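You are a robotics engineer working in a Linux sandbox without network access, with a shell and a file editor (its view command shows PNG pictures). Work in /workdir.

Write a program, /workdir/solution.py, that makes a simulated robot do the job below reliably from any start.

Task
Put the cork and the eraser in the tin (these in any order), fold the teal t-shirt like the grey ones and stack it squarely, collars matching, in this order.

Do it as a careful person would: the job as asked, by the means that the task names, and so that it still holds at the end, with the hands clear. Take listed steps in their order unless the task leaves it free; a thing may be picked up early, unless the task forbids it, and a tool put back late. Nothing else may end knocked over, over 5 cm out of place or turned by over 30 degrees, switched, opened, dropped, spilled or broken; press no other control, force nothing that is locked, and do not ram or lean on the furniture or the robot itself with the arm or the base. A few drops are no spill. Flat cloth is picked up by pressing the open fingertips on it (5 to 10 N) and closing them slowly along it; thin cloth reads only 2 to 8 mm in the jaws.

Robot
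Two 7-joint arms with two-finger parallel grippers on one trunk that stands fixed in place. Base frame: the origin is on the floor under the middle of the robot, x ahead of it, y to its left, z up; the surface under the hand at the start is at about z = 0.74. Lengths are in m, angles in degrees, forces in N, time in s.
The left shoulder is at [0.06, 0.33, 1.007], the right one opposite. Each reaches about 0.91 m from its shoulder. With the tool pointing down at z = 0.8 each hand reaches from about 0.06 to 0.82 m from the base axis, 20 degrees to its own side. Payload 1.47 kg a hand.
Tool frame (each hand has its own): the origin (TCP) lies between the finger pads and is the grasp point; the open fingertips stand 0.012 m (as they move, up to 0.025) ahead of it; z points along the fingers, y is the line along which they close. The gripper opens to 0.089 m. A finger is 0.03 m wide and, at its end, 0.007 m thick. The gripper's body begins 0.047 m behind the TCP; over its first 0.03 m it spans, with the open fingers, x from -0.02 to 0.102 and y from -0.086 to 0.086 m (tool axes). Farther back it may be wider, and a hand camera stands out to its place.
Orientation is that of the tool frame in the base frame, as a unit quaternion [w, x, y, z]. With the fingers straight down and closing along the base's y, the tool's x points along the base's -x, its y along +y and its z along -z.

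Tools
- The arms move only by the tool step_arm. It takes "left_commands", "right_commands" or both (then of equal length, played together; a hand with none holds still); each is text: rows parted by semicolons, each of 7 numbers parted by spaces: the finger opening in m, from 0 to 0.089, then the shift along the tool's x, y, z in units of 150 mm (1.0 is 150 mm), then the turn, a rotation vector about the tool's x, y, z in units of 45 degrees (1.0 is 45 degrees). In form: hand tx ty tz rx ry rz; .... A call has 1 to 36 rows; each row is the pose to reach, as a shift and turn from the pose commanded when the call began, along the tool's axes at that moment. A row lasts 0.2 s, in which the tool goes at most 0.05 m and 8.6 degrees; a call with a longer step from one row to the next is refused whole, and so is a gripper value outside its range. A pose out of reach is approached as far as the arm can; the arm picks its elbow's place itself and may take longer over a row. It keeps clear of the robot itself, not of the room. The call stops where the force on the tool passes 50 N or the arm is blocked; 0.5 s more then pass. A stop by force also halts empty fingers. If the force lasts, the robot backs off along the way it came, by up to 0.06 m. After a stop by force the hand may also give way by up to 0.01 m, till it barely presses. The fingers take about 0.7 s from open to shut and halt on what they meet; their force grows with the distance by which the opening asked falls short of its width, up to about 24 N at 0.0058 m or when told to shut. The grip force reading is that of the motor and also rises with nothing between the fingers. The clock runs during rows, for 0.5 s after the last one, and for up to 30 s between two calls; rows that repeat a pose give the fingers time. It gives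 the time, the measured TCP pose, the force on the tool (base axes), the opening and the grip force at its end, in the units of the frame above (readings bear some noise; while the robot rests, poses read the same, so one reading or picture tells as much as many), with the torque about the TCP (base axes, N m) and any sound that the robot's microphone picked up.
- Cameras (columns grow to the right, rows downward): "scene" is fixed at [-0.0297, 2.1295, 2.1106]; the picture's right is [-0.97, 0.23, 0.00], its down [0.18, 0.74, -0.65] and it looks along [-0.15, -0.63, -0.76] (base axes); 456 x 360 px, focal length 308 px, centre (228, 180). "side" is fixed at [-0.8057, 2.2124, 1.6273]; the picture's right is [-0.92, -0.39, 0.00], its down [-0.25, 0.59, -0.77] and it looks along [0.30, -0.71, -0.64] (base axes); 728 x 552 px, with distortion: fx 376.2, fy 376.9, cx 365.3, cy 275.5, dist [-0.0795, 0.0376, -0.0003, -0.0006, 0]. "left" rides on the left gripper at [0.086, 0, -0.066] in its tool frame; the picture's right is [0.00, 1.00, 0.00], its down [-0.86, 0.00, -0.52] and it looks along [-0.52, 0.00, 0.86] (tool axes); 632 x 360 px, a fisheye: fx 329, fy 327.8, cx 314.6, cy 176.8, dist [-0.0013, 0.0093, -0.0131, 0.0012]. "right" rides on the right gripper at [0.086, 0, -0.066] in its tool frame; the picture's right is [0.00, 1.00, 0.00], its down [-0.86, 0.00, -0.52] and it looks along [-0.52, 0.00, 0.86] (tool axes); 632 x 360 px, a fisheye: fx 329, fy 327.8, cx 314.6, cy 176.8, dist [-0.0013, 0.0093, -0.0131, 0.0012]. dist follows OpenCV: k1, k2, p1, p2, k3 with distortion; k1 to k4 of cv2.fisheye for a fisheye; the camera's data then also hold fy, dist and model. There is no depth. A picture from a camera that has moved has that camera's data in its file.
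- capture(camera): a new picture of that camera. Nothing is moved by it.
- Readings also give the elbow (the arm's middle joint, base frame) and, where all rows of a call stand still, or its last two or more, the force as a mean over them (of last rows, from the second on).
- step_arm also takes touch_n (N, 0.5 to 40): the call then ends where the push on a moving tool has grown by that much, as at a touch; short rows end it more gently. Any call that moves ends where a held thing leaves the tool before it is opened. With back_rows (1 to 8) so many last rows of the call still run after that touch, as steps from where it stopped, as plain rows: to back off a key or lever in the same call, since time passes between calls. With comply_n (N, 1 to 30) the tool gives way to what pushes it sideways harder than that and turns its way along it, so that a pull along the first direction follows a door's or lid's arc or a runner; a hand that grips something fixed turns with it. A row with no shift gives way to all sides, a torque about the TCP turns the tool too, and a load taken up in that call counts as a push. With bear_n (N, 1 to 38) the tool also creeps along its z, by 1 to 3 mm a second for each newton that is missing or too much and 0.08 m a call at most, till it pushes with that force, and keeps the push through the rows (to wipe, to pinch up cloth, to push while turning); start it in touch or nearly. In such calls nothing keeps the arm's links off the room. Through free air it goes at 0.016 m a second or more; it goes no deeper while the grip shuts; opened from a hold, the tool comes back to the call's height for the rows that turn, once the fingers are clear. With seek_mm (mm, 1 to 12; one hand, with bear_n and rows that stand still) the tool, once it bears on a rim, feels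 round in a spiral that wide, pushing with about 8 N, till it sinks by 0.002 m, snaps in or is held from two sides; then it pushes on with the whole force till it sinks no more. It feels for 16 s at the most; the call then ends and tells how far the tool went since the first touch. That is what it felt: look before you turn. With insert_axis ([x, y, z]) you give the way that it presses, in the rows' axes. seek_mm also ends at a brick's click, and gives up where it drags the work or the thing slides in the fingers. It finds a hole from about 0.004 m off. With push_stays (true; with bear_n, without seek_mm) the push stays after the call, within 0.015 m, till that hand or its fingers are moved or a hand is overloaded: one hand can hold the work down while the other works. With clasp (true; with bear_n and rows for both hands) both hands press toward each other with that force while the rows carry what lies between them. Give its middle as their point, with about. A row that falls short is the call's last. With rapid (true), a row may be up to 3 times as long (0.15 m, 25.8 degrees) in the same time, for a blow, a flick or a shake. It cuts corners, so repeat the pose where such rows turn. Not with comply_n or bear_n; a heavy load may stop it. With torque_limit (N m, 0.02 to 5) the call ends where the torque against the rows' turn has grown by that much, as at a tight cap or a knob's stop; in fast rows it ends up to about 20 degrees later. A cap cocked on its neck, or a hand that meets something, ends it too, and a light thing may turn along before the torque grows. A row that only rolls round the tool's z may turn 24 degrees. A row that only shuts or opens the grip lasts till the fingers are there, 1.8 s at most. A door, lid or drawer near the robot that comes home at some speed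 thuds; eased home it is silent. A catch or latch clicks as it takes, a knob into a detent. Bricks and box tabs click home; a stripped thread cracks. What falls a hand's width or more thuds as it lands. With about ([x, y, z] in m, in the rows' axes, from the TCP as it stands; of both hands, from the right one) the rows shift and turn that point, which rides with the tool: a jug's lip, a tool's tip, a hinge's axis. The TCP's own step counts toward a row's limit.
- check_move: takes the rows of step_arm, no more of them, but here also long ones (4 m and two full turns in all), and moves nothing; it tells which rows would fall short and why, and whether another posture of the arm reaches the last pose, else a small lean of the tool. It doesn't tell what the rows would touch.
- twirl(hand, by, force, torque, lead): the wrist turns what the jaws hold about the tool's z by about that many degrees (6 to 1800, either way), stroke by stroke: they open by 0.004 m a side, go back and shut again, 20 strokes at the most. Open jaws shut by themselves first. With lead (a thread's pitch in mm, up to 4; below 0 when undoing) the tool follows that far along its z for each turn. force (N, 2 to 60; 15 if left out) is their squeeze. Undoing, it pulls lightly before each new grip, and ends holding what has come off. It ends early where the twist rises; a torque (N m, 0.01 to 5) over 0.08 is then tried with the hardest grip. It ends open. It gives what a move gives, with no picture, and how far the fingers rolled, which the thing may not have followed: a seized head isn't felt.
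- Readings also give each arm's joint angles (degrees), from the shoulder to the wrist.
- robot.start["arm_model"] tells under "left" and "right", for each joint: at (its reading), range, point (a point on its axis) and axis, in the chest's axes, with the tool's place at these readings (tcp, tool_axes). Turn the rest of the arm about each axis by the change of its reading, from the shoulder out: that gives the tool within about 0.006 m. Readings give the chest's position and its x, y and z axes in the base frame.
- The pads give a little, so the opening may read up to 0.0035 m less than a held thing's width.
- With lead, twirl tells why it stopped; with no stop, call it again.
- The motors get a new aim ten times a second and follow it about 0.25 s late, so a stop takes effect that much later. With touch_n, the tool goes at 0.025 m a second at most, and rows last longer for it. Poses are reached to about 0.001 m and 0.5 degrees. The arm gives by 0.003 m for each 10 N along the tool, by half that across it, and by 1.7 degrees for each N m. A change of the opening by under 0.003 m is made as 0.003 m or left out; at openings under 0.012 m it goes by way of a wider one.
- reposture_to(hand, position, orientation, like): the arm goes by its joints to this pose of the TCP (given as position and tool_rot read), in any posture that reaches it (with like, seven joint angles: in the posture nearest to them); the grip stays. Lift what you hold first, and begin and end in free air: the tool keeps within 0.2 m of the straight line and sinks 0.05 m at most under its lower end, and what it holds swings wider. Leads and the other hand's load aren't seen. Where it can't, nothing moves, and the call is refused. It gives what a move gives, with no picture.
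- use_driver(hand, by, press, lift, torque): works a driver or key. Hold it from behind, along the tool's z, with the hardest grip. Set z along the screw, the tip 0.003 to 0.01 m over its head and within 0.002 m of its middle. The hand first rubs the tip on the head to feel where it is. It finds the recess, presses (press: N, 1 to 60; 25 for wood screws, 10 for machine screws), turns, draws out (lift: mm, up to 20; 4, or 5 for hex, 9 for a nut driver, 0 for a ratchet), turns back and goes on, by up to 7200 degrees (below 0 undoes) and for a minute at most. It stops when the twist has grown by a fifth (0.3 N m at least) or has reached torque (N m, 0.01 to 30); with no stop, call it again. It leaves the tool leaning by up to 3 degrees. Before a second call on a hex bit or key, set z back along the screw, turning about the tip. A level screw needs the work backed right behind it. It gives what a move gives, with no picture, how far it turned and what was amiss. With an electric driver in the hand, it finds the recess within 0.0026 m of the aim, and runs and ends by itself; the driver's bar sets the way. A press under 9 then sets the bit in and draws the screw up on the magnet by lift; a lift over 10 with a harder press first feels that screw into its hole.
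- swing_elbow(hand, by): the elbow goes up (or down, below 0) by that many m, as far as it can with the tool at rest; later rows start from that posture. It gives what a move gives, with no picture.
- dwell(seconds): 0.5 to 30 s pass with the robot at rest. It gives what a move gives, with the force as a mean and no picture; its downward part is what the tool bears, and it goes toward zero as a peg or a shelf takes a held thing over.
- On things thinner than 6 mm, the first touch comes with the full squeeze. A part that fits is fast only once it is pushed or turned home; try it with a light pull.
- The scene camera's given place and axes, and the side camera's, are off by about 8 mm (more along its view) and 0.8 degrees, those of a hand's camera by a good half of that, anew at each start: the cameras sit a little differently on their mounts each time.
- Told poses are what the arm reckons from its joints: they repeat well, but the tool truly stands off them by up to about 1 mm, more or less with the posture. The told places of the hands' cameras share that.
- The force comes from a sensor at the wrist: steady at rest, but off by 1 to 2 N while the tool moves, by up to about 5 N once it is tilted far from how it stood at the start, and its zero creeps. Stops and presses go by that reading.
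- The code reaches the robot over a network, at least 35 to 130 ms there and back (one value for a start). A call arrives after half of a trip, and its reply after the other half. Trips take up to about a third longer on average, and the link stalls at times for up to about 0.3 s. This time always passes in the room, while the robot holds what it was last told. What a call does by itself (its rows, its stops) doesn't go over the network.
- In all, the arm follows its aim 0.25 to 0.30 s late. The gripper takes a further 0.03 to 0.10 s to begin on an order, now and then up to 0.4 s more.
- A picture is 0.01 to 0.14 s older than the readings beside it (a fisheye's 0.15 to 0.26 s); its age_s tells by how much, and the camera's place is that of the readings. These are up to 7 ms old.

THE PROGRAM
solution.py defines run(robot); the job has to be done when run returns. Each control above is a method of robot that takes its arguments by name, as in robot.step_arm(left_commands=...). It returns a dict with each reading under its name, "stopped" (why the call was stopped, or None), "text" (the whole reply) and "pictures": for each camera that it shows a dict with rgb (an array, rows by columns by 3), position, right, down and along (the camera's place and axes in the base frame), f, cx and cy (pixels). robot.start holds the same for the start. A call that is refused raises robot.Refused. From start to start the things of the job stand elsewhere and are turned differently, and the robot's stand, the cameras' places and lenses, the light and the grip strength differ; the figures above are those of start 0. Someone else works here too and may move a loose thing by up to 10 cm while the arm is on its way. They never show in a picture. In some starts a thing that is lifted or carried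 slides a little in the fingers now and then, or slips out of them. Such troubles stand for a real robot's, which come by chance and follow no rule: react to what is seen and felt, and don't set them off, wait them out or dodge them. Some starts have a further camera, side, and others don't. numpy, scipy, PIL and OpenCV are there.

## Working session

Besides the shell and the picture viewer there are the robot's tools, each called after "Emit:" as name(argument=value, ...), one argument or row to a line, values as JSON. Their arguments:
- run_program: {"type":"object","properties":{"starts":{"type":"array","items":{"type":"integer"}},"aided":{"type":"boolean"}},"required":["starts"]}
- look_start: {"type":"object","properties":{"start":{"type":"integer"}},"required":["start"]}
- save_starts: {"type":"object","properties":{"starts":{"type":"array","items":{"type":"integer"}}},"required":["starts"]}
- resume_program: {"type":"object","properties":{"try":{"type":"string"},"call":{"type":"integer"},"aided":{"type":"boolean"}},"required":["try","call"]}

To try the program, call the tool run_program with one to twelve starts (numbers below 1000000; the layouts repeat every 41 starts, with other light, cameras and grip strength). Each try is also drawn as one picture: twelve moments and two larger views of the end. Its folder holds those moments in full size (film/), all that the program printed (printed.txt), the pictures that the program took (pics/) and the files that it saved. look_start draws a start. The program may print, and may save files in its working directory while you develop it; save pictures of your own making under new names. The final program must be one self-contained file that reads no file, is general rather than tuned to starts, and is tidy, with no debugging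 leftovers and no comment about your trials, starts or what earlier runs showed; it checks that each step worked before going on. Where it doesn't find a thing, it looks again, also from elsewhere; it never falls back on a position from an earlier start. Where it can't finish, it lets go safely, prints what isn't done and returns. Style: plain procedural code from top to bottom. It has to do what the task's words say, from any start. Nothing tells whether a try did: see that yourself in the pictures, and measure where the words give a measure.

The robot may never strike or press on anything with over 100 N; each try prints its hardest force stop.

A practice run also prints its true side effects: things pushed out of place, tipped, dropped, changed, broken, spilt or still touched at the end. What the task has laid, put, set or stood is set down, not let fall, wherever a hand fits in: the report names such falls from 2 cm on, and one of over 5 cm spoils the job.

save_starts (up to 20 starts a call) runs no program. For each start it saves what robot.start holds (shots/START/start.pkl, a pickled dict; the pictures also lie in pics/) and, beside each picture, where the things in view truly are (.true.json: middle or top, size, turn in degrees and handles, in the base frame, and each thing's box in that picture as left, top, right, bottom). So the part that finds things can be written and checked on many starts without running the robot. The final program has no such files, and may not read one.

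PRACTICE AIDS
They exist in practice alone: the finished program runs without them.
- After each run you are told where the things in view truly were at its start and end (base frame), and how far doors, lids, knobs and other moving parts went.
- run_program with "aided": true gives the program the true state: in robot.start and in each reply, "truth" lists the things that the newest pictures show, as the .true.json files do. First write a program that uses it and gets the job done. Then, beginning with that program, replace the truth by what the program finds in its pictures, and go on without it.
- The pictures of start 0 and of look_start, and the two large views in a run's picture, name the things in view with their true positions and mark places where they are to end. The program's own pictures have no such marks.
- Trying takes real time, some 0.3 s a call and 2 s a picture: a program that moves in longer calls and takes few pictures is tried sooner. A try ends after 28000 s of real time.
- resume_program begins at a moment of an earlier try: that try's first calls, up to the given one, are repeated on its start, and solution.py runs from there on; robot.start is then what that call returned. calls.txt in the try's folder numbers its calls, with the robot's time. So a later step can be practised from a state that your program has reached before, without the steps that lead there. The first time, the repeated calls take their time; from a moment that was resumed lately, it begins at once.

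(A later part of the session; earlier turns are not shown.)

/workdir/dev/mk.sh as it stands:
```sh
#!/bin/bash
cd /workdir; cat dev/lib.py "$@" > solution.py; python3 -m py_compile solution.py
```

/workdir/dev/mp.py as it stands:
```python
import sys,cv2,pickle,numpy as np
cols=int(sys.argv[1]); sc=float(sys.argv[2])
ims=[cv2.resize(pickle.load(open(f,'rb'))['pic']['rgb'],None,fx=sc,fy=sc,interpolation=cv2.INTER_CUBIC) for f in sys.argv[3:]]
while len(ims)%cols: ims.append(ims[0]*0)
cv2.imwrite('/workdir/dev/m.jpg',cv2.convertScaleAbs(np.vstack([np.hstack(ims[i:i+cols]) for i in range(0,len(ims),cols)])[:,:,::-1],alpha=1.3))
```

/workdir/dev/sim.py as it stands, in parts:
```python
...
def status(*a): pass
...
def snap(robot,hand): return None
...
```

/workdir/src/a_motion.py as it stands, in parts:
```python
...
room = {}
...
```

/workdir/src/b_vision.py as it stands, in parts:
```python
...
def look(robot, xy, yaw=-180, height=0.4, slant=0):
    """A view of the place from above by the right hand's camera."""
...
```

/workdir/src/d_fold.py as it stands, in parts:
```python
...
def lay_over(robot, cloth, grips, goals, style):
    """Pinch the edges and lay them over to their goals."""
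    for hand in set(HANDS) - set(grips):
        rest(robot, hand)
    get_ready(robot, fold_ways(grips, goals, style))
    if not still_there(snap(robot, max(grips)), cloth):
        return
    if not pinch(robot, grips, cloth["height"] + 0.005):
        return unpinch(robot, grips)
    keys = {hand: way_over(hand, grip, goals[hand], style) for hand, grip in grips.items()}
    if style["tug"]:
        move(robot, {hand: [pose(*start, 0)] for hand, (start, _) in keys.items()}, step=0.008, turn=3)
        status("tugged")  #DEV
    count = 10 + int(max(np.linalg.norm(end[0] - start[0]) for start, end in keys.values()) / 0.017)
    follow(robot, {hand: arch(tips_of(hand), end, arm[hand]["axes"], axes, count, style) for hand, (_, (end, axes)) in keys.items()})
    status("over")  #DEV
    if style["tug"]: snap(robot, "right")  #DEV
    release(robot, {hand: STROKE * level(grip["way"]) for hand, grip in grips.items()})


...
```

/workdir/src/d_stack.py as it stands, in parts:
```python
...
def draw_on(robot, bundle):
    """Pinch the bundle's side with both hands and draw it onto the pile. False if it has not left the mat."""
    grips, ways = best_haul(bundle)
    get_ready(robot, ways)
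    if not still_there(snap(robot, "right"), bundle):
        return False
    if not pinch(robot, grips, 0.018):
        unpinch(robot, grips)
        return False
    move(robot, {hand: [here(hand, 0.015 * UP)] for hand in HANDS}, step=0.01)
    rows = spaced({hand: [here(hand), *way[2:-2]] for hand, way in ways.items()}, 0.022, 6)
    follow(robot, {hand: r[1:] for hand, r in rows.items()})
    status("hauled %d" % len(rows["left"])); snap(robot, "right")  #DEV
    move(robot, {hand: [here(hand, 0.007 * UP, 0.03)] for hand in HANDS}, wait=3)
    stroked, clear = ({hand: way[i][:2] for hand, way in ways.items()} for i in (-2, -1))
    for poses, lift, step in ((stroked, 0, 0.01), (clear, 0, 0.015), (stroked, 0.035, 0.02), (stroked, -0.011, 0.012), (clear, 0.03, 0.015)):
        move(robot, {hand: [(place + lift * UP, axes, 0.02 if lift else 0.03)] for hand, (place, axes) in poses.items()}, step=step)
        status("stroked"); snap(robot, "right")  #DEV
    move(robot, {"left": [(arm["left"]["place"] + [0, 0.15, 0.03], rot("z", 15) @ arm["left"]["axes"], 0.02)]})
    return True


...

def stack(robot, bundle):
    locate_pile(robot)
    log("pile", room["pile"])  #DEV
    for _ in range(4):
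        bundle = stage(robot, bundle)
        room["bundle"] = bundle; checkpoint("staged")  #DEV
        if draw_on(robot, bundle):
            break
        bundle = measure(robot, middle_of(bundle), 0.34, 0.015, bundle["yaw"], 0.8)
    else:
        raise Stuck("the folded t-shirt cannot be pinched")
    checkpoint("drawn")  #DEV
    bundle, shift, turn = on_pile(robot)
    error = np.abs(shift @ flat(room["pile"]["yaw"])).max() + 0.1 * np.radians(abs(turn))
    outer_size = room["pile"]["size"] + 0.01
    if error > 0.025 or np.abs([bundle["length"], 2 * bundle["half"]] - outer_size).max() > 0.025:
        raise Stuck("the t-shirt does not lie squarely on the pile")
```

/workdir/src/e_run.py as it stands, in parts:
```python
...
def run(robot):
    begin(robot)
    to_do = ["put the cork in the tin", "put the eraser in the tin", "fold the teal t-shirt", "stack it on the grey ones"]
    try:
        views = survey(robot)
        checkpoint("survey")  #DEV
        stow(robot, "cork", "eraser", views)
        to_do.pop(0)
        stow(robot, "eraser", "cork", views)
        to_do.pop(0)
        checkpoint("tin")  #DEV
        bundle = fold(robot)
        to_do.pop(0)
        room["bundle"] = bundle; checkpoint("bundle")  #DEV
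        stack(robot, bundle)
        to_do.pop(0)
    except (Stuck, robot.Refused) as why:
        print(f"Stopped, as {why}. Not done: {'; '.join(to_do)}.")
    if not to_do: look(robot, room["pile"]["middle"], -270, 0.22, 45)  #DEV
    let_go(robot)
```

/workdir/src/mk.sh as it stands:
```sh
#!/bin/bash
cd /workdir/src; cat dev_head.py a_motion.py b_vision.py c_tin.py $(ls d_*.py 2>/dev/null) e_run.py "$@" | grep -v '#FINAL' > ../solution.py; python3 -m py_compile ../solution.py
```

Emit:
resume_program(
  try="043_start4102",
  call=139,
  aided=true,
)

```text
start 4102: the program ran to its end; ended at 307 s after 32 calls; force stops 0; side effects: none; picture: runs/049_start4102/film.png
truly, at the start (base frame, m): cork middle [0.505, -0.217, 0.757], turned -6.0 degrees; tin top [0.695, -0.352, 0.744], turned -79.0 degrees; eraser middle [0.407, 0.319, 0.748], turned 170.0 degrees; teal t-shirt middle [0.521, 0.02, 0.742], its own corners (two of the hem, then the upper outer ends) [[0.29, -0.146, 0.742], [0.289, 0.187, 0.742], [0.636, 0.273, 0.743], [0.636, -0.232, 0.743]], the middle of its top edge [0.724, 0.02, 0.742], 100% lying open; folded grey t-shirt middle [0.438, -0.415, 0.771], turned -95.0 degrees; folded grey t-shirt middle [0.448, -0.417, 0.75], turned -98.0 degrees; tin middle [0.695, -0.352, 0.75], turned -79.0 degrees; palette middle [0.393, 0.383, 0.749], turned -90.0 degrees; thimble cup middle [0.32, 0.381, 0.753], turned -90.0 degrees; model cradle middle [0.486, 0.41, 0.747], turned -90.0 degrees; wooden painting handle middle [0.398, 0.453, 0.768], turned -90.0 degrees; coal store middle [0.582, 0.44, 0.774], turned -90.0 degrees
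truly, at the end (base frame, m): cork middle [0.7, -0.383, 0.761], turned -16.0 degrees; tin top [0.695, -0.352, 0.744], turned -79.0 degrees; eraser middle [0.689, -0.313, 0.752], turned 91.0 degrees; teal t-shirt middle [0.432, -0.412, 0.792], its own corners (two of the hem, then the upper outer ends) [[0.532, -0.391, 0.791], [0.514, -0.452, 0.791], [0.464, -0.372, 0.801], [0.454, -0.362, 0.805]], the middle of its top edge [0.542, -0.418, 0.786], 29% lying open; folded grey t-shirt middle [0.438, -0.415, 0.771], turned -95.0 degrees; drip tray middle [0.315, 0.579, 0.746], turned -90.0 degrees; folded grey t-shirt middle [0.448, -0.417, 0.75], turned -98.0 degrees; purple brush middle [0.374, 0.566, 0.756], turned 1.0 degrees; red round brush middle [0.332, 0.772, 0.756], turned 1.0 degrees; thimble cup middle [0.32, 0.443, 0.753], turned -90.0 degrees; red round brush middle [0.374, 0.772, 0.756], turned 1.0 degrees; wooden painting handle middle [0.398, 0.453, 0.768], turned -90.0 degrees; thimble cup middle [0.32, 0.381, 0.753], turned -90.0 degrees; palette middle [0.393, 0.383, 0.749], turned -90.0 degrees; tin middle [0.695, -0.352, 0.75], turned -79.0 degrees; stubby brown paint pot middle [0.435, 0.877, 0.775], turned -90.0 degrees
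```

```bash
cd /workdir; grep -v "swing\|plan " runs/049_start4102/log.txt | cut -c1-230 | tail -42; python3 dev/rep.py
```

```text
 256.5 haul 44 0.02 (14, 12) 0.0
 262.0 picture v01
 262.0    truth {'centre': [0.527, -0.085, 0.752], 'top_z': 0.777, 'corners': [[0.402, -0.124, 0.745], [0.571, -0.221, 0.758], [0.66, -0.059, 0.75], [0.498, 0.048, 0.747]]}
 262.0    truth grey [0.438, -0.415, 0.771] -95.0
 262.0 still there? 303 [0.0021 0.0072 0.0082]
 269.3 pressed | l tip=[ 0.4282 -0.1149  0.0083] F=[-1.3  0.4  5.9] w=0.0545 | r tip=[ 0.5449 -0.1874  0.0074] F=[-1.2 -1.2  5.9] w=0.0540
 271.9 pinched | l tip=[ 0.4435 -0.0954  0.0111] F=[-0.5 -1.8  6.2] w=0.0075 | r tip=[ 0.5599 -0.1644  0.0091] F=[-1.9 -0.9  5.8] w=0.0088
 278.6 hauled 25 | l tip=[ 0.3569 -0.4532  0.0659] F=[ 2.2 -0.6  0.6] w=0.0073 | r tip=[ 0.4974 -0.4711  0.0627] F=[-2.3  1.1 -0.1] w=0.0085
 278.6 picture v02
 278.6    truth {'centre': [0.432, -0.405, 0.795], 'top_z': 0.832, 'corners': [[0.327, -0.46, 0.803], [0.554, -0.468, 0.786], [0.541, -0.323, 0.795], [0.346, -0.305, 0.788]]}
 278.6    truth grey [0.438, -0.415, 0.771] -95.0
 281.4 stroked | l tip=[ 0.3542 -0.4741  0.074 ] F=[0.2 0.  0.2] w=0.0300 | r tip=[ 0.4961 -0.4955  0.0718] F=[-0.1  0.6 -0.3] w=0.0305
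 281.4 picture v03
 281.4    truth {'centre': [0.432, -0.412, 0.793], 'top_z': 0.823, 'corners': [[0.333, -0.49, 0.807], [0.531, -0.516, 0.795], [0.54, -0.323, 0.796], [0.345, -0.306, 0.79]]}
 281.4    truth grey [0.438, -0.415, 0.771] -95.0
 283.1 stroked | l tip=[ 0.3465 -0.4455  0.1305] F=[ 0.2 -0.2 -0.8] w=0.0300 | r tip=[ 0.5063 -0.4741  0.1348] F=[-0.1  0.6 -0.3] w=0.0305
 283.1 picture v04
 283.1    truth {'centre': [0.432, -0.412, 0.793], 'top_z': 0.823, 'corners': [[0.333, -0.491, 0.807], [0.53, -0.516, 0.795], [0.54, -0.323, 0.795], [0.345, -0.306, 0.789]]}
 283.1    truth grey [0.438, -0.415, 0.771] -95.0
 284.2 stroked | l tip=[ 0.3549 -0.4748  0.1094] F=[0.  0.  0.2] w=0.0195 | r tip=[ 0.4951 -0.4957  0.1061] F=[-0.2  0.7 -0.2] w=0.0200
 284.2 picture v05
 284.2    truth {'centre': [0.432, -0.412, 0.793], 'top_z': 0.823, 'corners': [[0.333, -0.491, 0.807], [0.53, -0.516, 0.795], [0.54, -0.323, 0.795], [0.345, -0.306, 0.789]]}
 284.2    truth grey [0.438, -0.415, 0.771] -95.0
 285.8 stroked | l tip=[ 0.355  -0.4744  0.0639] F=[-0.3 -0.4  2.5] w=0.0195 | r tip=[ 0.4959 -0.4967  0.0616] F=[0.  0.5 0.7] w=0.0200
 285.8 picture v06
 285.8    truth {'centre': [0.432, -0.412, 0.792], 'top_z': 0.814, 'corners': [[0.331, -0.494, 0.797], [0.531, -0.515, 0.792], [0.54, -0.323, 0.795], [0.345, -0.306, 0.789]]}
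 285.8    truth grey [0.438, -0.415, 0.771] -95.0
 288.1 stroked | l tip=[ 0.3465 -0.447   0.1585] F=[ 0.  -0.4 -0.6] w=0.0195 | r tip=[ 0.5063 -0.4747  0.1634] F=[-0.3  0.6 -0.5] w=0.0200
 288.1 picture v07
 288.1    truth {'centre': [0.432, -0.412, 0.792], 'top_z': 0.816, 'corners': [[0.33, -0.496, 0.798], [0.53, -0.515, 0.795], [0.54, -0.323, 0.795], [0.345, -0.306, 0.788]]}
 288.1    truth grey [0.438, -0.415, 0.771] -95.0
 300.1 picture v08
 300.1    truth {'centre': [0.432, -0.412, 0.792], 'top_z': 0.816, 'corners': [[0.33, -0.496, 0.798], [0.53, -0.515, 0.795], [0.54, -0.323, 0.795], [0.345, -0.306, 0.788]]}
 300.1    truth grey [0.438, -0.415, 0.771] -95.0
 300.1 stacked [ 0.3297 -0.4021] yaw -6.0 len 0.2242 half 0.0980
 300.1    left  [ 99.  97.  98.  99. 101.] right [97. 97. 98. 99. 98.]
 300.1    end   [216. 217. 225. 215. 211. 211. 212. 222. 209.]
 300.1 OFF [0.0031 0.0013] -2.0731603308491646
 302.1 picture v09
 302.1    truth {'centre': [0.432, -0.412, 0.792], 'top_z': 0.816, 'corners': [[0.33, -0.496, 0.798], [0.53, -0.515, 0.795], [0.54, -0.323, 0.795], [0.345, -0.306, 0.788]]}
 302.1    truth grey [0.438, -0.415, 0.771] -95.0
049_start4102 hover 0 grips 0 pinches 1 slides 0 | w 196 | len 0.2242 OFF  [0.0031 0.0013] -2.0 top [0.816]
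      290.4 swing left 0.64 low 0.121 0.121 0.121 wall 0.280 stray 0.319 2
```

View /workdir/dev/m.jpg

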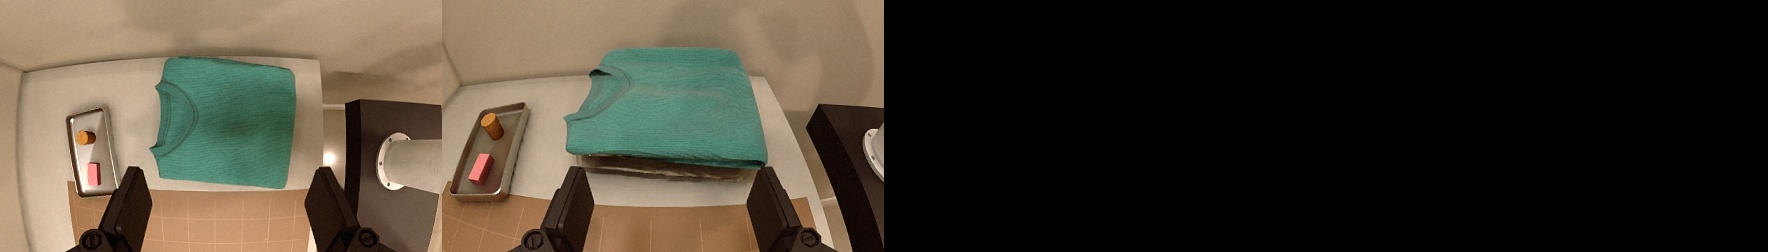

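```bash
cd /workdir; python3 - <<'EOF'
p='/workdir/src/d_stack.py'; s=open(p).read()
s=s.replace('''status("hauled %d" % len(rows["left"])); snap(robot, "right")  #DEV''','''status("hauled %d" % len(rows["left"]))  #DEV''')
s=s.replace('''status("stroked"); snap(robot, "right")  #DEV''','''status("stroked")  #DEV''')
open(p,'w').write(s)
p='/workdir/src/d_fold.py'; s=open(p).read()
s=s.replace('''    if style["tug"]: snap(robot, "right")  #DEV\n''','')
open(p,'w').write(s)
p='/workdir/src/e_run.py'; s=open(p).read()
s=s.replace('''    if not to_do: look(robot, room["pile"]["middle"], -270, 0.22, 45)  #DEV\n''','')
s=s.replace('''        stack(robot, bundle)
        to_do.pop(0)
''','''        stack(robot, bundle)
        to_do.pop(0)
        look(robot, room["pile"]["middle"], -270, 0.22, 45)  #DEV
''')
open(p,'w').write(s)
EOF
src/mk.sh
```

```text
(no output)
```

Emit:
run_program(
  starts=[6161,6180,6183,6184,6186,6187,6189,6176],
)

```text
start 6161: the program ran to its end; ended at 289 s after 158 calls; force stops 0; side effects: none; picture: runs/050_start6161/film.png
truly, at the start (base frame, m): cork middle [0.32, -0.166, 0.757], turned -106.0 degrees; tin top [0.652, -0.258, 0.744], turned -89.0 degrees; eraser middle [0.432, 0.353, 0.748], turned -26.0 degrees; teal t-shirt middle [0.471, 0.07, 0.742], its own corners (two of the hem, then the upper outer ends) [[0.24, -0.097, 0.742], [0.24, 0.236, 0.742], [0.586, 0.322, 0.743], [0.586, -0.182, 0.743]], the middle of its top edge [0.674, 0.07, 0.742], 100% lying open; folded grey t-shirt middle [0.364, -0.332, 0.771], turned -108.0 degrees; tin middle [0.652, -0.258, 0.75], turned -89.0 degrees; folded grey t-shirt middle [0.373, -0.33, 0.75], turned -111.0 degrees; palette middle [0.343,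 0.433, 0.749], turned -90.0 degrees; model cradle middle [0.436, 0.46, 0.747], turned -90.0 degrees; thimble cup middle [0.27, 0.431, 0.753], turned -90.0 degrees; coal store middle [0.532, 0.49, 0.774], turned -90.0 degrees; wooden painting handle middle [0.348, 0.503, 0.768], turned -90.0 degrees
truly, at the end (base frame, m): cork middle [0.659, -0.285, 0.761], turned -136.0 degrees; tin top [0.652, -0.258, 0.744], turned -89.0 degrees; eraser middle [0.653, -0.22, 0.752], turned -79.0 degrees; teal t-shirt middle [0.356, -0.333, 0.794], its own corners (two of the hem, then the upper outer ends) [[0.453, -0.343, 0.792], [0.432, -0.391, 0.789], [0.399, -0.294, 0.802], [0.386, -0.301, 0.802]], the middle of its top edge [0.463, -0.362, 0.786], 28% lying open; folded grey t-shirt middle [0.364, -0.332, 0.771], turned -108.0 degrees; folded grey t-shirt middle [0.373, -0.33, 0.75], turned -111.0 degrees; purple brush middle [0.324, 0.616, 0.756], turned 1.0 degrees; drip tray middle [0.265, 0.629, 0.746], turned -90.0 degrees; wooden painting handle middle [0.348, 0.503, 0.768], turned -90.0 degrees; thimble cup middle [0.27, 0.493, 0.753], turned -90.0 degrees; thimble cup middle [0.27, 0.431, 0.753], turned -90.0 degrees; red round brush middle [0.282, 0.822, 0.756], turned 1.0 degrees; palette middle [0.343, 0.433, 0.749], turned -90.0 degrees; red round brush middle [0.324, 0.822, 0.756], turned 1.0 degrees; tin middle [0.652, -0.258, 0.75], turned -89.0 degrees; model cradle middle [0.436, 0.46, 0.747], turned -90.0 degrees

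start 6180: the program ran to its end; ended at 320 s after 168 calls; force stops 0; side effects: none; picture: runs/050_start6180/film.png
truly, at the start (base frame, m): cork middle [0.266, -0.164, 0.757], turned -95.0 degrees; tin top [0.647, -0.295, 0.744], turned -103.0 degrees; eraser middle [0.405, 0.318, 0.748], turned -56.0 degrees; teal t-shirt middle [0.471, 0.07, 0.742], its own corners (two of the hem, then the upper outer ends) [[0.24, -0.096, 0.742], [0.239, 0.237, 0.742], [0.586, 0.323, 0.743], [0.586, -0.182, 0.743]], the middle of its top edge [0.674, 0.07, 0.742], 100% lying open; folded grey t-shirt middle [0.355, -0.31, 0.771], turned -97.0 degrees; folded grey t-shirt middle [0.365, -0.314, 0.75], turned -100.0 degrees; palette middle [0.343, 0.433, 0.749], turned -90.0 degrees; tin middle [0.647, -0.295, 0.75], turned -103.0 degrees; model cradle middle [0.436, 0.46, 0.747], turned -90.0 degrees; thimble cup middle [0.27, 0.431, 0.753], turned -90.0 degrees; coal store middle [0.532, 0.49, 0.774], turned -90.0 degrees; wooden painting handle middle [0.348, 0.503, 0.768], turned -90.0 degrees; thimble cup middle [0.27, 0.493, 0.753], turned -90.0 degrees
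truly, at the end (base frame, m): cork middle [0.644, -0.324, 0.761], turned -134.0 degrees; tin top [0.648, -0.295, 0.744], turned -103.0 degrees; eraser middle [0.659, -0.257, 0.752], turned -173.0 degrees; teal t-shirt middle [0.35, -0.306, 0.794], its own corners (two of the hem, then the upper outer ends) [[0.448, -0.292, 0.791], [0.443, -0.361, 0.792], [0.374, -0.26, 0.803], [0.369, -0.265, 0.803]], the middle of its top edge [0.456, -0.308, 0.791], 27% lying open; folded grey t-shirt middle [0.355, -0.31, 0.771], turned -97.0 degrees; folded grey t-shirt middle [0.365, -0.314, 0.75], turned -100.0 degrees; purple brush middle [0.324, 0.616, 0.756], turned 1.0 degrees; drip tray middle [0.265, 0.629, 0.746], turned -90.0 degrees; wooden painting handle middle [0.348, 0.503, 0.768], turned -90.0 degrees; thimble cup middle [0.27, 0.493, 0.753], turned -90.0 degrees; thimble cup middle [0.27, 0.431, 0.753], turned -90.0 degrees; red round brush middle [0.282, 0.822, 0.756], turned 1.0 degrees; palette middle [0.343, 0.433, 0.749], turned -90.0 degrees; red round brush middle [0.324, 0.822, 0.756], turned 1.0 degrees; tin middle [0.648, -0.295, 0.75], turned -103.0 degrees; model cradle middle [0.436, 0.46, 0.747], turned -90.0 degrees

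start 6183: the program ran to its end; ended at 307 s after 159 calls; force stops 0; side effects: none; picture: runs/050_start6183/film.png
truly, at the start (base frame, m): cork middle [0.25, -0.122, 0.757], turned -76.0 degrees; tin top [0.684, -0.305, 0.744], turned -74.0 degrees; eraser middle [0.307, 0.276, 0.748], turned -16.0 degrees; teal t-shirt middle [0.471, 0.07, 0.742], its own corners (two of the hem, then the upper outer ends) [[0.24, -0.097, 0.742], [0.24, 0.236, 0.742], [0.586, 0.322, 0.743], [0.586, -0.182, 0.743]], the middle of its top edge [0.674, 0.07, 0.742], 100% lying open; folded grey t-shirt middle [0.408, -0.339, 0.771], turned -100.0 degrees; folded grey t-shirt middle [0.418, -0.342, 0.75], turned -102.0 degrees; palette middle [0.343, 0.433, 0.749], turned -90.0 degrees; model cradle middle [0.436, 0.46, 0.747], turned -90.0 degrees; thimble cup middle [0.27, 0.431, 0.753], turned -90.0 degrees; coal store middle [0.532, 0.49, 0.774], turned -90.0 degrees; wooden painting handle middle [0.348, 0.503, 0.768], turned -90.0 degrees; tin middle [0.684, -0.305, 0.75], turned -74.0 degrees; thimble cup middle [0.27, 0.493, 0.753], turned -90.0 degrees
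truly, at the end (base frame, m): cork middle [0.709, -0.332, 0.761], turned -124.0 degrees; tin top [0.684, -0.305, 0.744], turned -74.0 degrees; eraser middle [0.678, -0.268, 0.752], turned 6.0 degrees; teal t-shirt middle [0.402, -0.338, 0.794], its own corners (two of the hem, then the upper outer ends) [[0.507, -0.318, 0.791], [0.484, -0.388, 0.79], [0.441, -0.3, 0.8], [0.428, -0.289, 0.802]], the middle of its top edge [0.506, -0.353, 0.789], 28% lying open; folded grey t-shirt middle [0.408, -0.339, 0.771], turned -100.0 degrees; folded grey t-shirt middle [0.418, -0.342, 0.75], turned -102.0 degrees; purple brush middle [0.324, 0.616, 0.756], turned 1.0 degrees; drip tray middle [0.265, 0.629, 0.746], turned -90.0 degrees; wooden painting handle middle [0.348, 0.503, 0.768], turned -90.0 degrees; thimble cup middle [0.27, 0.493, 0.753], turned -90.0 degrees; thimble cup middle [0.27, 0.431, 0.753], turned -90.0 degrees; red round brush middle [0.282, 0.822, 0.756], turned 1.0 degrees; palette middle [0.343, 0.433, 0.749], turned -90.0 degrees; red round brush middle [0.324, 0.822, 0.756], turned 1.0 degrees; model cradle middle [0.436, 0.46, 0.747], turned -90.0 degrees; tin middle [0.684, -0.305, 0.75], turned -74.0 degrees

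start 6184: the program ran to its end; ended at 303 s after 158 calls; force stops 0; side effects: none; picture: runs/050_start6184/film.png
truly, at the start (base frame, m): cork middle [0.297, -0.217, 0.757], turned -174.0 degrees; tin top [0.642, -0.347, 0.744], turned -113.0 degrees; eraser middle [0.35, 0.347, 0.748], turned 146.0 degrees; teal t-shirt middle [0.471, 0.07, 0.742], its own corners (two of the hem, then the upper outer ends) [[0.24, -0.097, 0.742], [0.24, 0.236, 0.742], [0.586, 0.322, 0.743], [0.586, -0.182, 0.743]], the middle of its top edge [0.674, 0.07, 0.742], 100% lying open; folded grey t-shirt middle [0.4, -0.368, 0.771], turned -89.0 degrees; folded grey t-shirt middle [0.41, -0.364, 0.75], turned -91.0 degrees; coal store middle [0.532, 0.49, 0.774], turned -90.0 degrees; model cradle middle [0.436, 0.46, 0.747], turned -90.0 degrees; tin middle [0.642, -0.347, 0.75], turned -113.0 degrees; palette middle [0.343, 0.433, 0.749], turned -90.0 degrees; wooden painting handle middle [0.348, 0.503, 0.768], turned -90.0 degrees
truly, at the end (base frame, m): cork middle [0.635, -0.376, 0.761], turned 156.0 degrees; tin top [0.642, -0.347, 0.744], turned -113.0 degrees; eraser middle [0.655, -0.308, 0.752], turned 92.0 degrees; teal t-shirt middle [0.394, -0.369, 0.793], its own corners (two of the hem, then the upper outer ends) [[0.499, -0.346, 0.792], [0.478, -0.415, 0.795], [0.424, -0.336, 0.791], [0.395, -0.3, 0.806]], the middle of its top edge [0.503, -0.371, 0.79], 30% lying open; folded grey t-shirt middle [0.4, -0.368, 0.771], turned -89.0 degrees; folded grey t-shirt middle [0.41, -0.364, 0.75], turned -91.0 degrees; purple brush middle [0.324, 0.616, 0.756], turned 1.0 degrees; drip tray middle [0.265, 0.629, 0.746], turned -90.0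 degrees; wooden painting handle middle [0.348, 0.503, 0.768], turned -90.0 degrees; thimble cup middle [0.27, 0.493, 0.753], turned -90.0 degrees; thimble cup middle [0.27, 0.431, 0.753], turned -90.0 degrees; red round brush middle [0.282, 0.822, 0.756], turned 1.0 degrees; palette middle [0.343, 0.433, 0.749], turned -90.0 degrees; red round brush middle [0.324, 0.822, 0.756], turned 1.0 degrees; tin middle [0.642, -0.347, 0.75], turned -113.0 degrees; model cradle middle [0.436, 0.46, 0.747], turned -90.0 degrees

start 6186: the program ran to its end; ended at 288 s after 154 calls; force stops 0; side effects: none; picture: runs/050_start6186/film.png
truly, at the start (base frame, m): cork middle [0.327, -0.202, 0.757], turned -60.0 degrees; tin top [0.728, -0.319, 0.744], turned -98.0 degrees; eraser middle [0.278, 0.307, 0.748], turned 116.0 degrees; teal t-shirt middle [0.471, 0.07, 0.742], its own corners (two of the hem, then the upper outer ends) [[0.24, -0.097, 0.742], [0.24, 0.236, 0.742], [0.586, 0.322, 0.743], [0.586, -0.182, 0.743]], the middle of its top edge [0.674, 0.07, 0.742], 100% lying open; folded grey t-shirt middle [0.495, -0.34, 0.771], turned -89.0 degrees; folded grey t-shirt middle [0.505, -0.336, 0.75], turned -91.0 degrees; palette middle [0.343, 0.433, 0.749], turned -90.0 degrees; model cradle middle [0.436, 0.46, 0.747], turned -90.0 degrees; thimble cup middle [0.27, 0.431, 0.753], turned -90.0 degrees; coal store middle [0.532, 0.49, 0.774], turned -90.0 degrees; wooden painting handle middle [0.348, 0.503, 0.768], turned -90.0 degrees; thimble cup middle [0.27, 0.493, 0.753], turned -90.0 degrees; tin middle [0.728, -0.319, 0.75], turned -98.0 degrees
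truly, at the end (base frame, m): cork middle [0.728, -0.345, 0.761], turned -85.0 degrees; tin top [0.728, -0.319, 0.744], turned -98.0 degrees; eraser middle [0.732, -0.28, 0.752], turned 4.0 degrees; teal t-shirt middle [0.488, -0.338, 0.794], its own corners (two of the hem, then the upper outer ends) [[0.586, -0.305, 0.792], [0.579, -0.374, 0.789], [0.518, -0.283, 0.803], [0.509, -0.279, 0.8]], the middle of its top edge [0.597, -0.334, 0.789], 28% lying open; folded grey t-shirt middle [0.495, -0.34, 0.771], turned -89.0 degrees; folded grey t-shirt middle [0.505, -0.336, 0.75], turned -91.0 degrees; purple brush middle [0.324, 0.616, 0.756], turned 1.0 degrees; drip tray middle [0.265, 0.629, 0.746], turned -90.0 degrees; wooden painting handle middle [0.348, 0.503, 0.768], turned -90.0 degrees; thimble cup middle [0.27, 0.493, 0.753], turned -90.0 degrees; thimble cup middle [0.27, 0.431, 0.753], turned -90.0 degrees; red round brush middle [0.282, 0.822, 0.756], turned 1.0 degrees; palette middle [0.343, 0.433, 0.749], turned -90.0 degrees; red round brush middle [0.324, 0.822, 0.756], turned 1.0 degrees; model cradle middle [0.436, 0.46, 0.747], turned -90.0 degrees; coal store middle [0.532, 0.49, 0.774], turned -90.0 degrees

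start 6187: the program ran to its end; ended at 261 s after 192 calls; force stops 0; side effects: none; picture: runs/050_start6187/film.png
truly, at the start (base frame, m): cork middle [0.255, -0.208, 0.757], turned -103.0 degrees; tin top [0.698, -0.328, 0.744], turned -56.0 degrees; eraser middle [0.274, 0.293, 0.748], turned -137.0 degrees; teal t-shirt middle [0.471, 0.07, 0.742], its own corners (two of the hem, then the upper outer ends) [[0.24, -0.096, 0.742], [0.239, 0.237, 0.742], [0.586, 0.323, 0.743], [0.586, -0.182, 0.743]], the middle of its top edge [0.674, 0.07, 0.742], 100% lying open; folded grey t-shirt middle [0.403, -0.363, 0.771], turned -95.0 degrees; folded grey t-shirt middle [0.413, -0.365, 0.75], turned -98.0 degrees; tin middle [0.698, -0.328, 0.75], turned -56.0 degrees; palette middle [0.343, 0.433, 0.749], turned -90.0 degrees; model cradle middle [0.436, 0.46, 0.747], turned -90.0 degrees; thimble cup middle [0.27, 0.431, 0.753], turned -90.0 degrees; coal store middle [0.532, 0.49, 0.774], turned -90.0 degrees; wooden painting handle middle [0.348, 0.503, 0.768], turned -90.0 degrees; thimble cup middle [0.27, 0.493, 0.753], turned -90.0 degrees
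truly, at the end (base frame, m): cork middle [0.249, -0.197, 0.757], turned -105.0 degrees; tin top [0.698, -0.328, 0.744], turned -56.0 degrees; eraser middle [0.274, 0.293, 0.748], turned -137.0 degrees; teal t-shirt middle [0.471, 0.07, 0.742], its own corners (two of the hem, then the upper outer ends) [[0.24, -0.096, 0.742], [0.239, 0.237, 0.742], [0.586, 0.323, 0.743], [0.586, -0.182, 0.743]], the middle of its top edge [0.674, 0.07, 0.742], 100% lying open; folded grey t-shirt middle [0.403, -0.363, 0.771], turned -95.0 degrees; folded grey t-shirt middle [0.413, -0.365, 0.75], turned -98.0 degrees; purple brush middle [0.324, 0.616, 0.756], turned 1.0 degrees; drip tray middle [0.265, 0.629, 0.746], turned -90.0 degrees; wooden painting handle middle [0.348, 0.503, 0.768], turned -90.0 degrees; thimble cup middle [0.27, 0.493, 0.753], turned -90.0 degrees; thimble cup middle [0.27, 0.431, 0.753], turned -90.0 degrees; palette middle [0.343, 0.433, 0.749], turned -90.0 degrees; model cradle middle [0.436, 0.46, 0.747], turned -90.0 degrees; tin middle [0.698, -0.328, 0.75], turned -56.0 degrees; coal store middle [0.532, 0.49, 0.774], turned -90.0 degrees
Stopped, as the cork did not get into the tin. Not done: put the cork in the tin; put the eraser in the tin; fold the teal t-shirt; stack it on the grey ones.

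start 6189: the program ran to its end; ended at 290 s after 160 calls; force stops 0; side effects: none; picture: runs/050_start6189/film.png
truly, at the start (base frame, m): cork middle [0.461, -0.204, 0.757], turned -60.0 degrees; tin top [0.641, -0.286, 0.744], turned -81.0 degrees; eraser middle [0.299, 0.362, 0.748], turned -112.0 degrees; teal t-shirt middle [0.471, 0.07, 0.742], its own corners (two of the hem, then the upper outer ends) [[0.24, -0.096, 0.742], [0.239, 0.237, 0.742], [0.586, 0.323, 0.743], [0.586, -0.182, 0.743]], the middle of its top edge [0.674, 0.07, 0.742], 100% lying open; folded grey t-shirt middle [0.37, -0.356, 0.771], turned -93.0 degrees; folded grey t-shirt middle [0.38, -0.356, 0.75], turned -95.0 degrees; tin middle [0.641, -0.286, 0.75], turned -81.0 degrees; palette middle [0.343, 0.433, 0.749], turned -90.0 degrees; model cradle middle [0.436, 0.46, 0.747], turned -90.0 degrees
truly, at the end (base frame, m): cork middle [0.653, -0.321, 0.761], turned -77.0 degrees; tin top [0.641, -0.286, 0.744], turned -81.0 degrees; eraser middle [0.638, -0.252, 0.752], turned -172.0 degrees; teal t-shirt middle [0.363, -0.354, 0.793], its own corners (two of the hem, then the upper outer ends) [[0.459, -0.323, 0.792], [0.444, -0.389, 0.789], [0.393, -0.308, 0.802], [0.389, -0.303, 0.804]], the middle of its top edge [0.471, -0.357, 0.784], 28% lying open; folded grey t-shirt middle [0.37, -0.356, 0.771], turned -93.0 degrees; folded grey t-shirt middle [0.38, -0.356, 0.75], turned -95.0 degrees; purple brush middle [0.324, 0.616, 0.756], turned 1.0 degrees; drip tray middle [0.265, 0.629, 0.746], turned -90.0 degrees; wooden painting handle middle [0.348, 0.503, 0.768], turned -90.0 degrees; thimble cup middle [0.27, 0.493, 0.753], turned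 -90.0 degrees; thimble cup middle [0.27, 0.431, 0.753], turned -90.0 degrees; palette middle [0.343, 0.433, 0.749], turned -90.0 degrees; tin middle [0.641, -0.286, 0.75], turned -81.0 degrees; model cradle middle [0.436, 0.46, 0.747], turned -90.0 degrees; coal store middle [0.532, 0.49, 0.774], turned -90.0 degrees

start 6176: the program ran to its end; ended at 326 s after 171 calls; force stops 0; side effects: none; picture: runs/050_start6176/film.png
truly, at the start (base frame, m): cork middle [0.447, -0.167, 0.757], turned -66.0 degrees; tin top [0.679, -0.35, 0.744], turned -60.0 degrees; eraser middle [0.379, 0.31, 0.748], turned 3.0 degrees; teal t-shirt middle [0.471, 0.07, 0.742], its own corners (two of the hem, then the upper outer ends) [[0.24, -0.096, 0.742], [0.239, 0.237, 0.742], [0.586, 0.323, 0.743], [0.586, -0.182, 0.743]], the middle of its top edge [0.674, 0.07, 0.742], 100% lying open; folded grey t-shirt middle [0.344, -0.376, 0.771], turned -90.0 degrees; folded grey t-shirt middle [0.354, -0.373, 0.75], turned -93.0 degrees; palette middle [0.343, 0.433, 0.749], turned -90.0 degrees; model cradle middle [0.436, 0.46, 0.747], turned -90.0 degrees; thimble cup middle [0.27, 0.431, 0.753], turned -90.0 degrees; coal store middle [0.532, 0.49, 0.774], turned -90.0 degrees; tin middle [0.679, -0.35, 0.75], turned -60.0 degrees
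truly, at the end (base frame, m): cork middle [0.7, -0.376, 0.761], turned -92.0 degrees; tin top [0.679, -0.349, 0.744], turned -60.0 degrees; eraser middle [0.664, -0.315, 0.752], turned 2.0 degrees; teal t-shirt middle [0.341, -0.375, 0.793], its own corners (two of the hem, then the upper outer ends) [[0.435, -0.347, 0.792], [0.429, -0.405, 0.793], [0.365, -0.327, 0.804], [0.365, -0.325, 0.805]], the middle of its top edge [0.449, -0.383, 0.784], 28% lying open; folded grey t-shirt middle [0.344, -0.376, 0.771], turned -90.0 degrees; folded grey t-shirt middle [0.354, -0.373, 0.75], turned -93.0 degrees; purple brush middle [0.324, 0.616, 0.756], turned 1.0 degrees; drip tray middle [0.265, 0.629, 0.746], turned -90.0 degrees; wooden painting handle middle [0.348, 0.503, 0.768], turned -90.0 degrees; thimble cup middle [0.27, 0.493, 0.753], turned -90.0 degrees; thimble cup middle [0.27, 0.431, 0.753], turned -90.0 degrees; red round brush middle [0.282, 0.822, 0.756], turned 1.0 degrees; palette middle [0.343, 0.433, 0.749], turned -90.0 degrees; red round brush middle [0.324, 0.822, 0.756], turned 1.0 degrees; model cradle middle [0.436, 0.46, 0.747], turned -90.0 degrees; tin middle [0.679, -0.349, 0.75], turned -60.0 degrees
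```

```bash
cd /workdir; python3 dev/rep.py | grep -v "swing left" | cut -c1-200 | head -70
```

```text
050_start6161 hover 2 grips 2 pinches 5 slides 1 | w 333 259 259 187 184 182 182 | len 0.2268 OFF  [ 0.0015 -0.0044] -2.1 top []
      71.6 swing right 0.10 low 0.121 0.121 0.122 wall 0.017 stray 0.042 2
      276.2 swing right 0.08 low 0.122 0.122 0.122 wall 0.018 stray 0.015 2
050_start6176 hover 2 grips 2 pinches 5 slides 2 | w 331 254 254 182 180 178 177 184 | len 0.2211 OFF  [ 0.0047 -0.0007] -3.4 top []
050_start6180 hover 2 grips 2 pinches 5 slides 2 | w 333 258 260 184 181 176 175 188 | len 0.2201 OFF  [ 0.0018 -0.002 ] 0.5 top []
      74.0 swing right 0.23 low 0.121 0.121 0.121 wall 0.014 stray 0.017 2
050_start6183 hover 2 grips 2 pinches 5 slides 1 | w 331 257 257 186 182 184 188 | len 0.2195 OFF  [ 0.001  -0.0013] -1.1 top []
      25.8 swing right 1.02 low 0.121 0.111 0.111 wall -0.005 stray 0.099 2
      25.8 swing right 0.93 low 0.121 0.121 0.121 wall -0.003 stray 0.019 1
      25.8 swing right 0.40 low 0.121 0.121 0.121 wall 0.010 stray 0.015 0
      56.8 swing right 0.61 low 0.121 0.112 0.112 wall 0.007 stray 0.208 2
050_start6184 hover 2 grips 2 pinches 5 slides 1 | w 329 252 253 184 198 199 204 | len 0.2193 OFF  [0.004  0.0012] -1.4 top []
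      78.0 swing right 0.17 low 0.120 0.120 0.121 wall 0.016 stray 0.020 2
050_start6186 hover 2 grips 2 pinches 5 slides 1 | w 331 256 257 181 181 178 187 | len 0.2244 OFF  [ 0.0028 -0.0016] -0.7 top []
050_start6187 hover 8 grips 8 pinches 0 slides 0 | w  | len  OFF  top []
      24.4 swing right 0.73 low 0.122 0.111 0.111 wall 0.002 stray 0.109 2
      24.4 swing right 0.45 low 0.122 0.122 0.122 wall 0.009 stray 0.035 1
      24.4 swing right 0.20 low 0.122 0.122 0.122 wall 0.015 stray 0.009 0
      36.1 !! rows would meet the wall -0.038
      44.9 swing right 0.92 low 0.122 0.122 0.122 wall -0.003 stray 0.086 2
      46.8 swing right 0.28 low 0.122 0.122 0.122 wall 0.013 stray 0.034 1
      48.1 swing right 0.09 low 0.122 0.122 0.122 wall 0.018 stray 0.011 0
      51.2 swing right 1.64 low 0.122 0.122 0.122 wall -0.021 stray 0.114 2
      51.2 swing right 0.48 low 0.122 0.122 0.122 wall 0.008 stray 0.037 1
      51.2 swing right 0.13 low 0.122 0.122 0.122 wall 0.017 stray 0.025 0
      65.4 !! rows would meet the wall -0.039
      74.4 swing right 0.92 low 0.122 0.122 0.122 wall -0.003 stray 0.083 2
      76.2 swing right 0.30 low 0.122 0.122 0.122 wall 0.012 stray 0.034 1
      77.5 swing right 0.10 low 0.122 0.122 0.122 wall 0.018 stray 0.011 0
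      80.7 swing right 1.70 low 0.122 0.122 0.122 wall -0.023 stray 0.114 2
      80.7 swing right 0.51 low 0.122 0.122 0.122 wall 0.007 stray 0.037 1
      80.7 swing right 0.14 low 0.122 0.122 0.122 wall 0.016 stray 0.025 0
      94.8 !! rows would meet the wall -0.039
      103.5 swing right 0.92 low 0.122 0.122 0.122 wall -0.003 stray 0.084 2
      105.3 swing right 0.30 low 0.122 0.122 0.122 wall 0.013 stray 0.034 1
      106.6 swing right 0.10 low 0.122 0.122 0.122 wall 0.018 stray 0.011 0
      109.7 swing right 1.64 low 0.122 0.122 0.122 wall -0.021 stray 0.114 2
      109.7 swing right 0.48 low 0.122 0.122 0.122 wall 0.008 stray 0.037 1
      109.7 swing right 0.14 low 0.122 0.122 0.122 wall 0.016 stray 0.019 0
      123.3 !! rows would meet the wall -0.039
      132.2 swing right 0.89 low 0.122 0.122 0.122 wall -0.002 stray 0.085 2
      133.8 swing right 0.29 low 0.122 0.122 0.122 wall 0.013 stray 0.034 1
      135.4 swing right 0.10 low 0.122 0.122 0.122 wall 0.018 stray 0.011 0
      138.5 swing right 1.61 low 0.122 0.122 0.122 wall -0.020 stray 0.114 2
      138.5 swing right 0.48 low 0.122 0.122 0.122 wall 0.008 stray 0.037 1
      138.5 swing right 0.14 low 0.122 0.122 0.122 wall 0.016 stray 0.020 0
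      152.1 !! rows would meet the wall -0.039
      160.9 swing right 1.13 low 0.122 0.122 0.122 wall -0.008 stray 0.090 2
      162.6 swing right 0.41 low 0.122 0.122 0.122 wall 0.010 stray 0.024 1
      163.8 swing right 0.12 low 0.122 0.122 0.122 wall 0.017 stray 0.011 0
      167.1 swing right 2.10 low 0.122 0.122 0.122 wall -0.032 stray 0.119 2
      167.1 swing right 0.67 low 0.122 0.122 0.122 wall 0.003 stray 0.034 1
      167.1 swing right 0.21 low 0.122 0.122 0.122 wall 0.015 stray 0.014 0
      181.2 !! rows would meet the wall -0.037
      190.1 swing right 0.98 low 0.122 0.122 0.122 wall -0.004 stray 0.087 2
      191.9 swing right 0.30 low 0.122 0.122 0.122 wall 0.012 stray 0.035 1
      193.2 swing right 0.09 low 0.122 0.122 0.122 wall 0.018 stray 0.011 0
      196.3 swing right 1.76 low 0.122 0.122 0.122 wall -0.024 stray 0.116 2
      196.3 swing right 0.53 low 0.122 0.122 0.122 wall 0.007 stray 0.036 1
      196.3 swing right 0.16 low 0.122 0.122 0.122 wall 0.016 stray 0.013 0
      210.2 !! rows would meet the wall -0.037
      219.0 swing right 0.95 low 0.122 0.122 0.122 wall -0.005 stray 0.087 2
      220.7 swing right 0.29 low 0.122 0.122 0.122 wall 0.013 stray 0.034 1
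      222.0 swing right 0.09 low 0.122 0.122 0.122 wall 0.018 stray 0.011 0
      225.1 swing right 1.73 low 0.122 0.122 0.122 wall -0.023 stray 0.115 2
      225.1 swing right 0.51 low 0.122 0.122 0.122 wall 0.007 stray 0.037 1
      225.1 swing right 0.16 low 0.122 0.122 0.122 wall 0.016 stray 0.014 0
      238.8 !! rows would meet the wall -0.040
      247.6 swing right 0.89 low 0.122 0.122 0.122 wall -0.002 stray 0.087 2
      249.3 swing right 0.29 low 0.122 0.122 0.122 wall 0.013 stray 0.034 1
```

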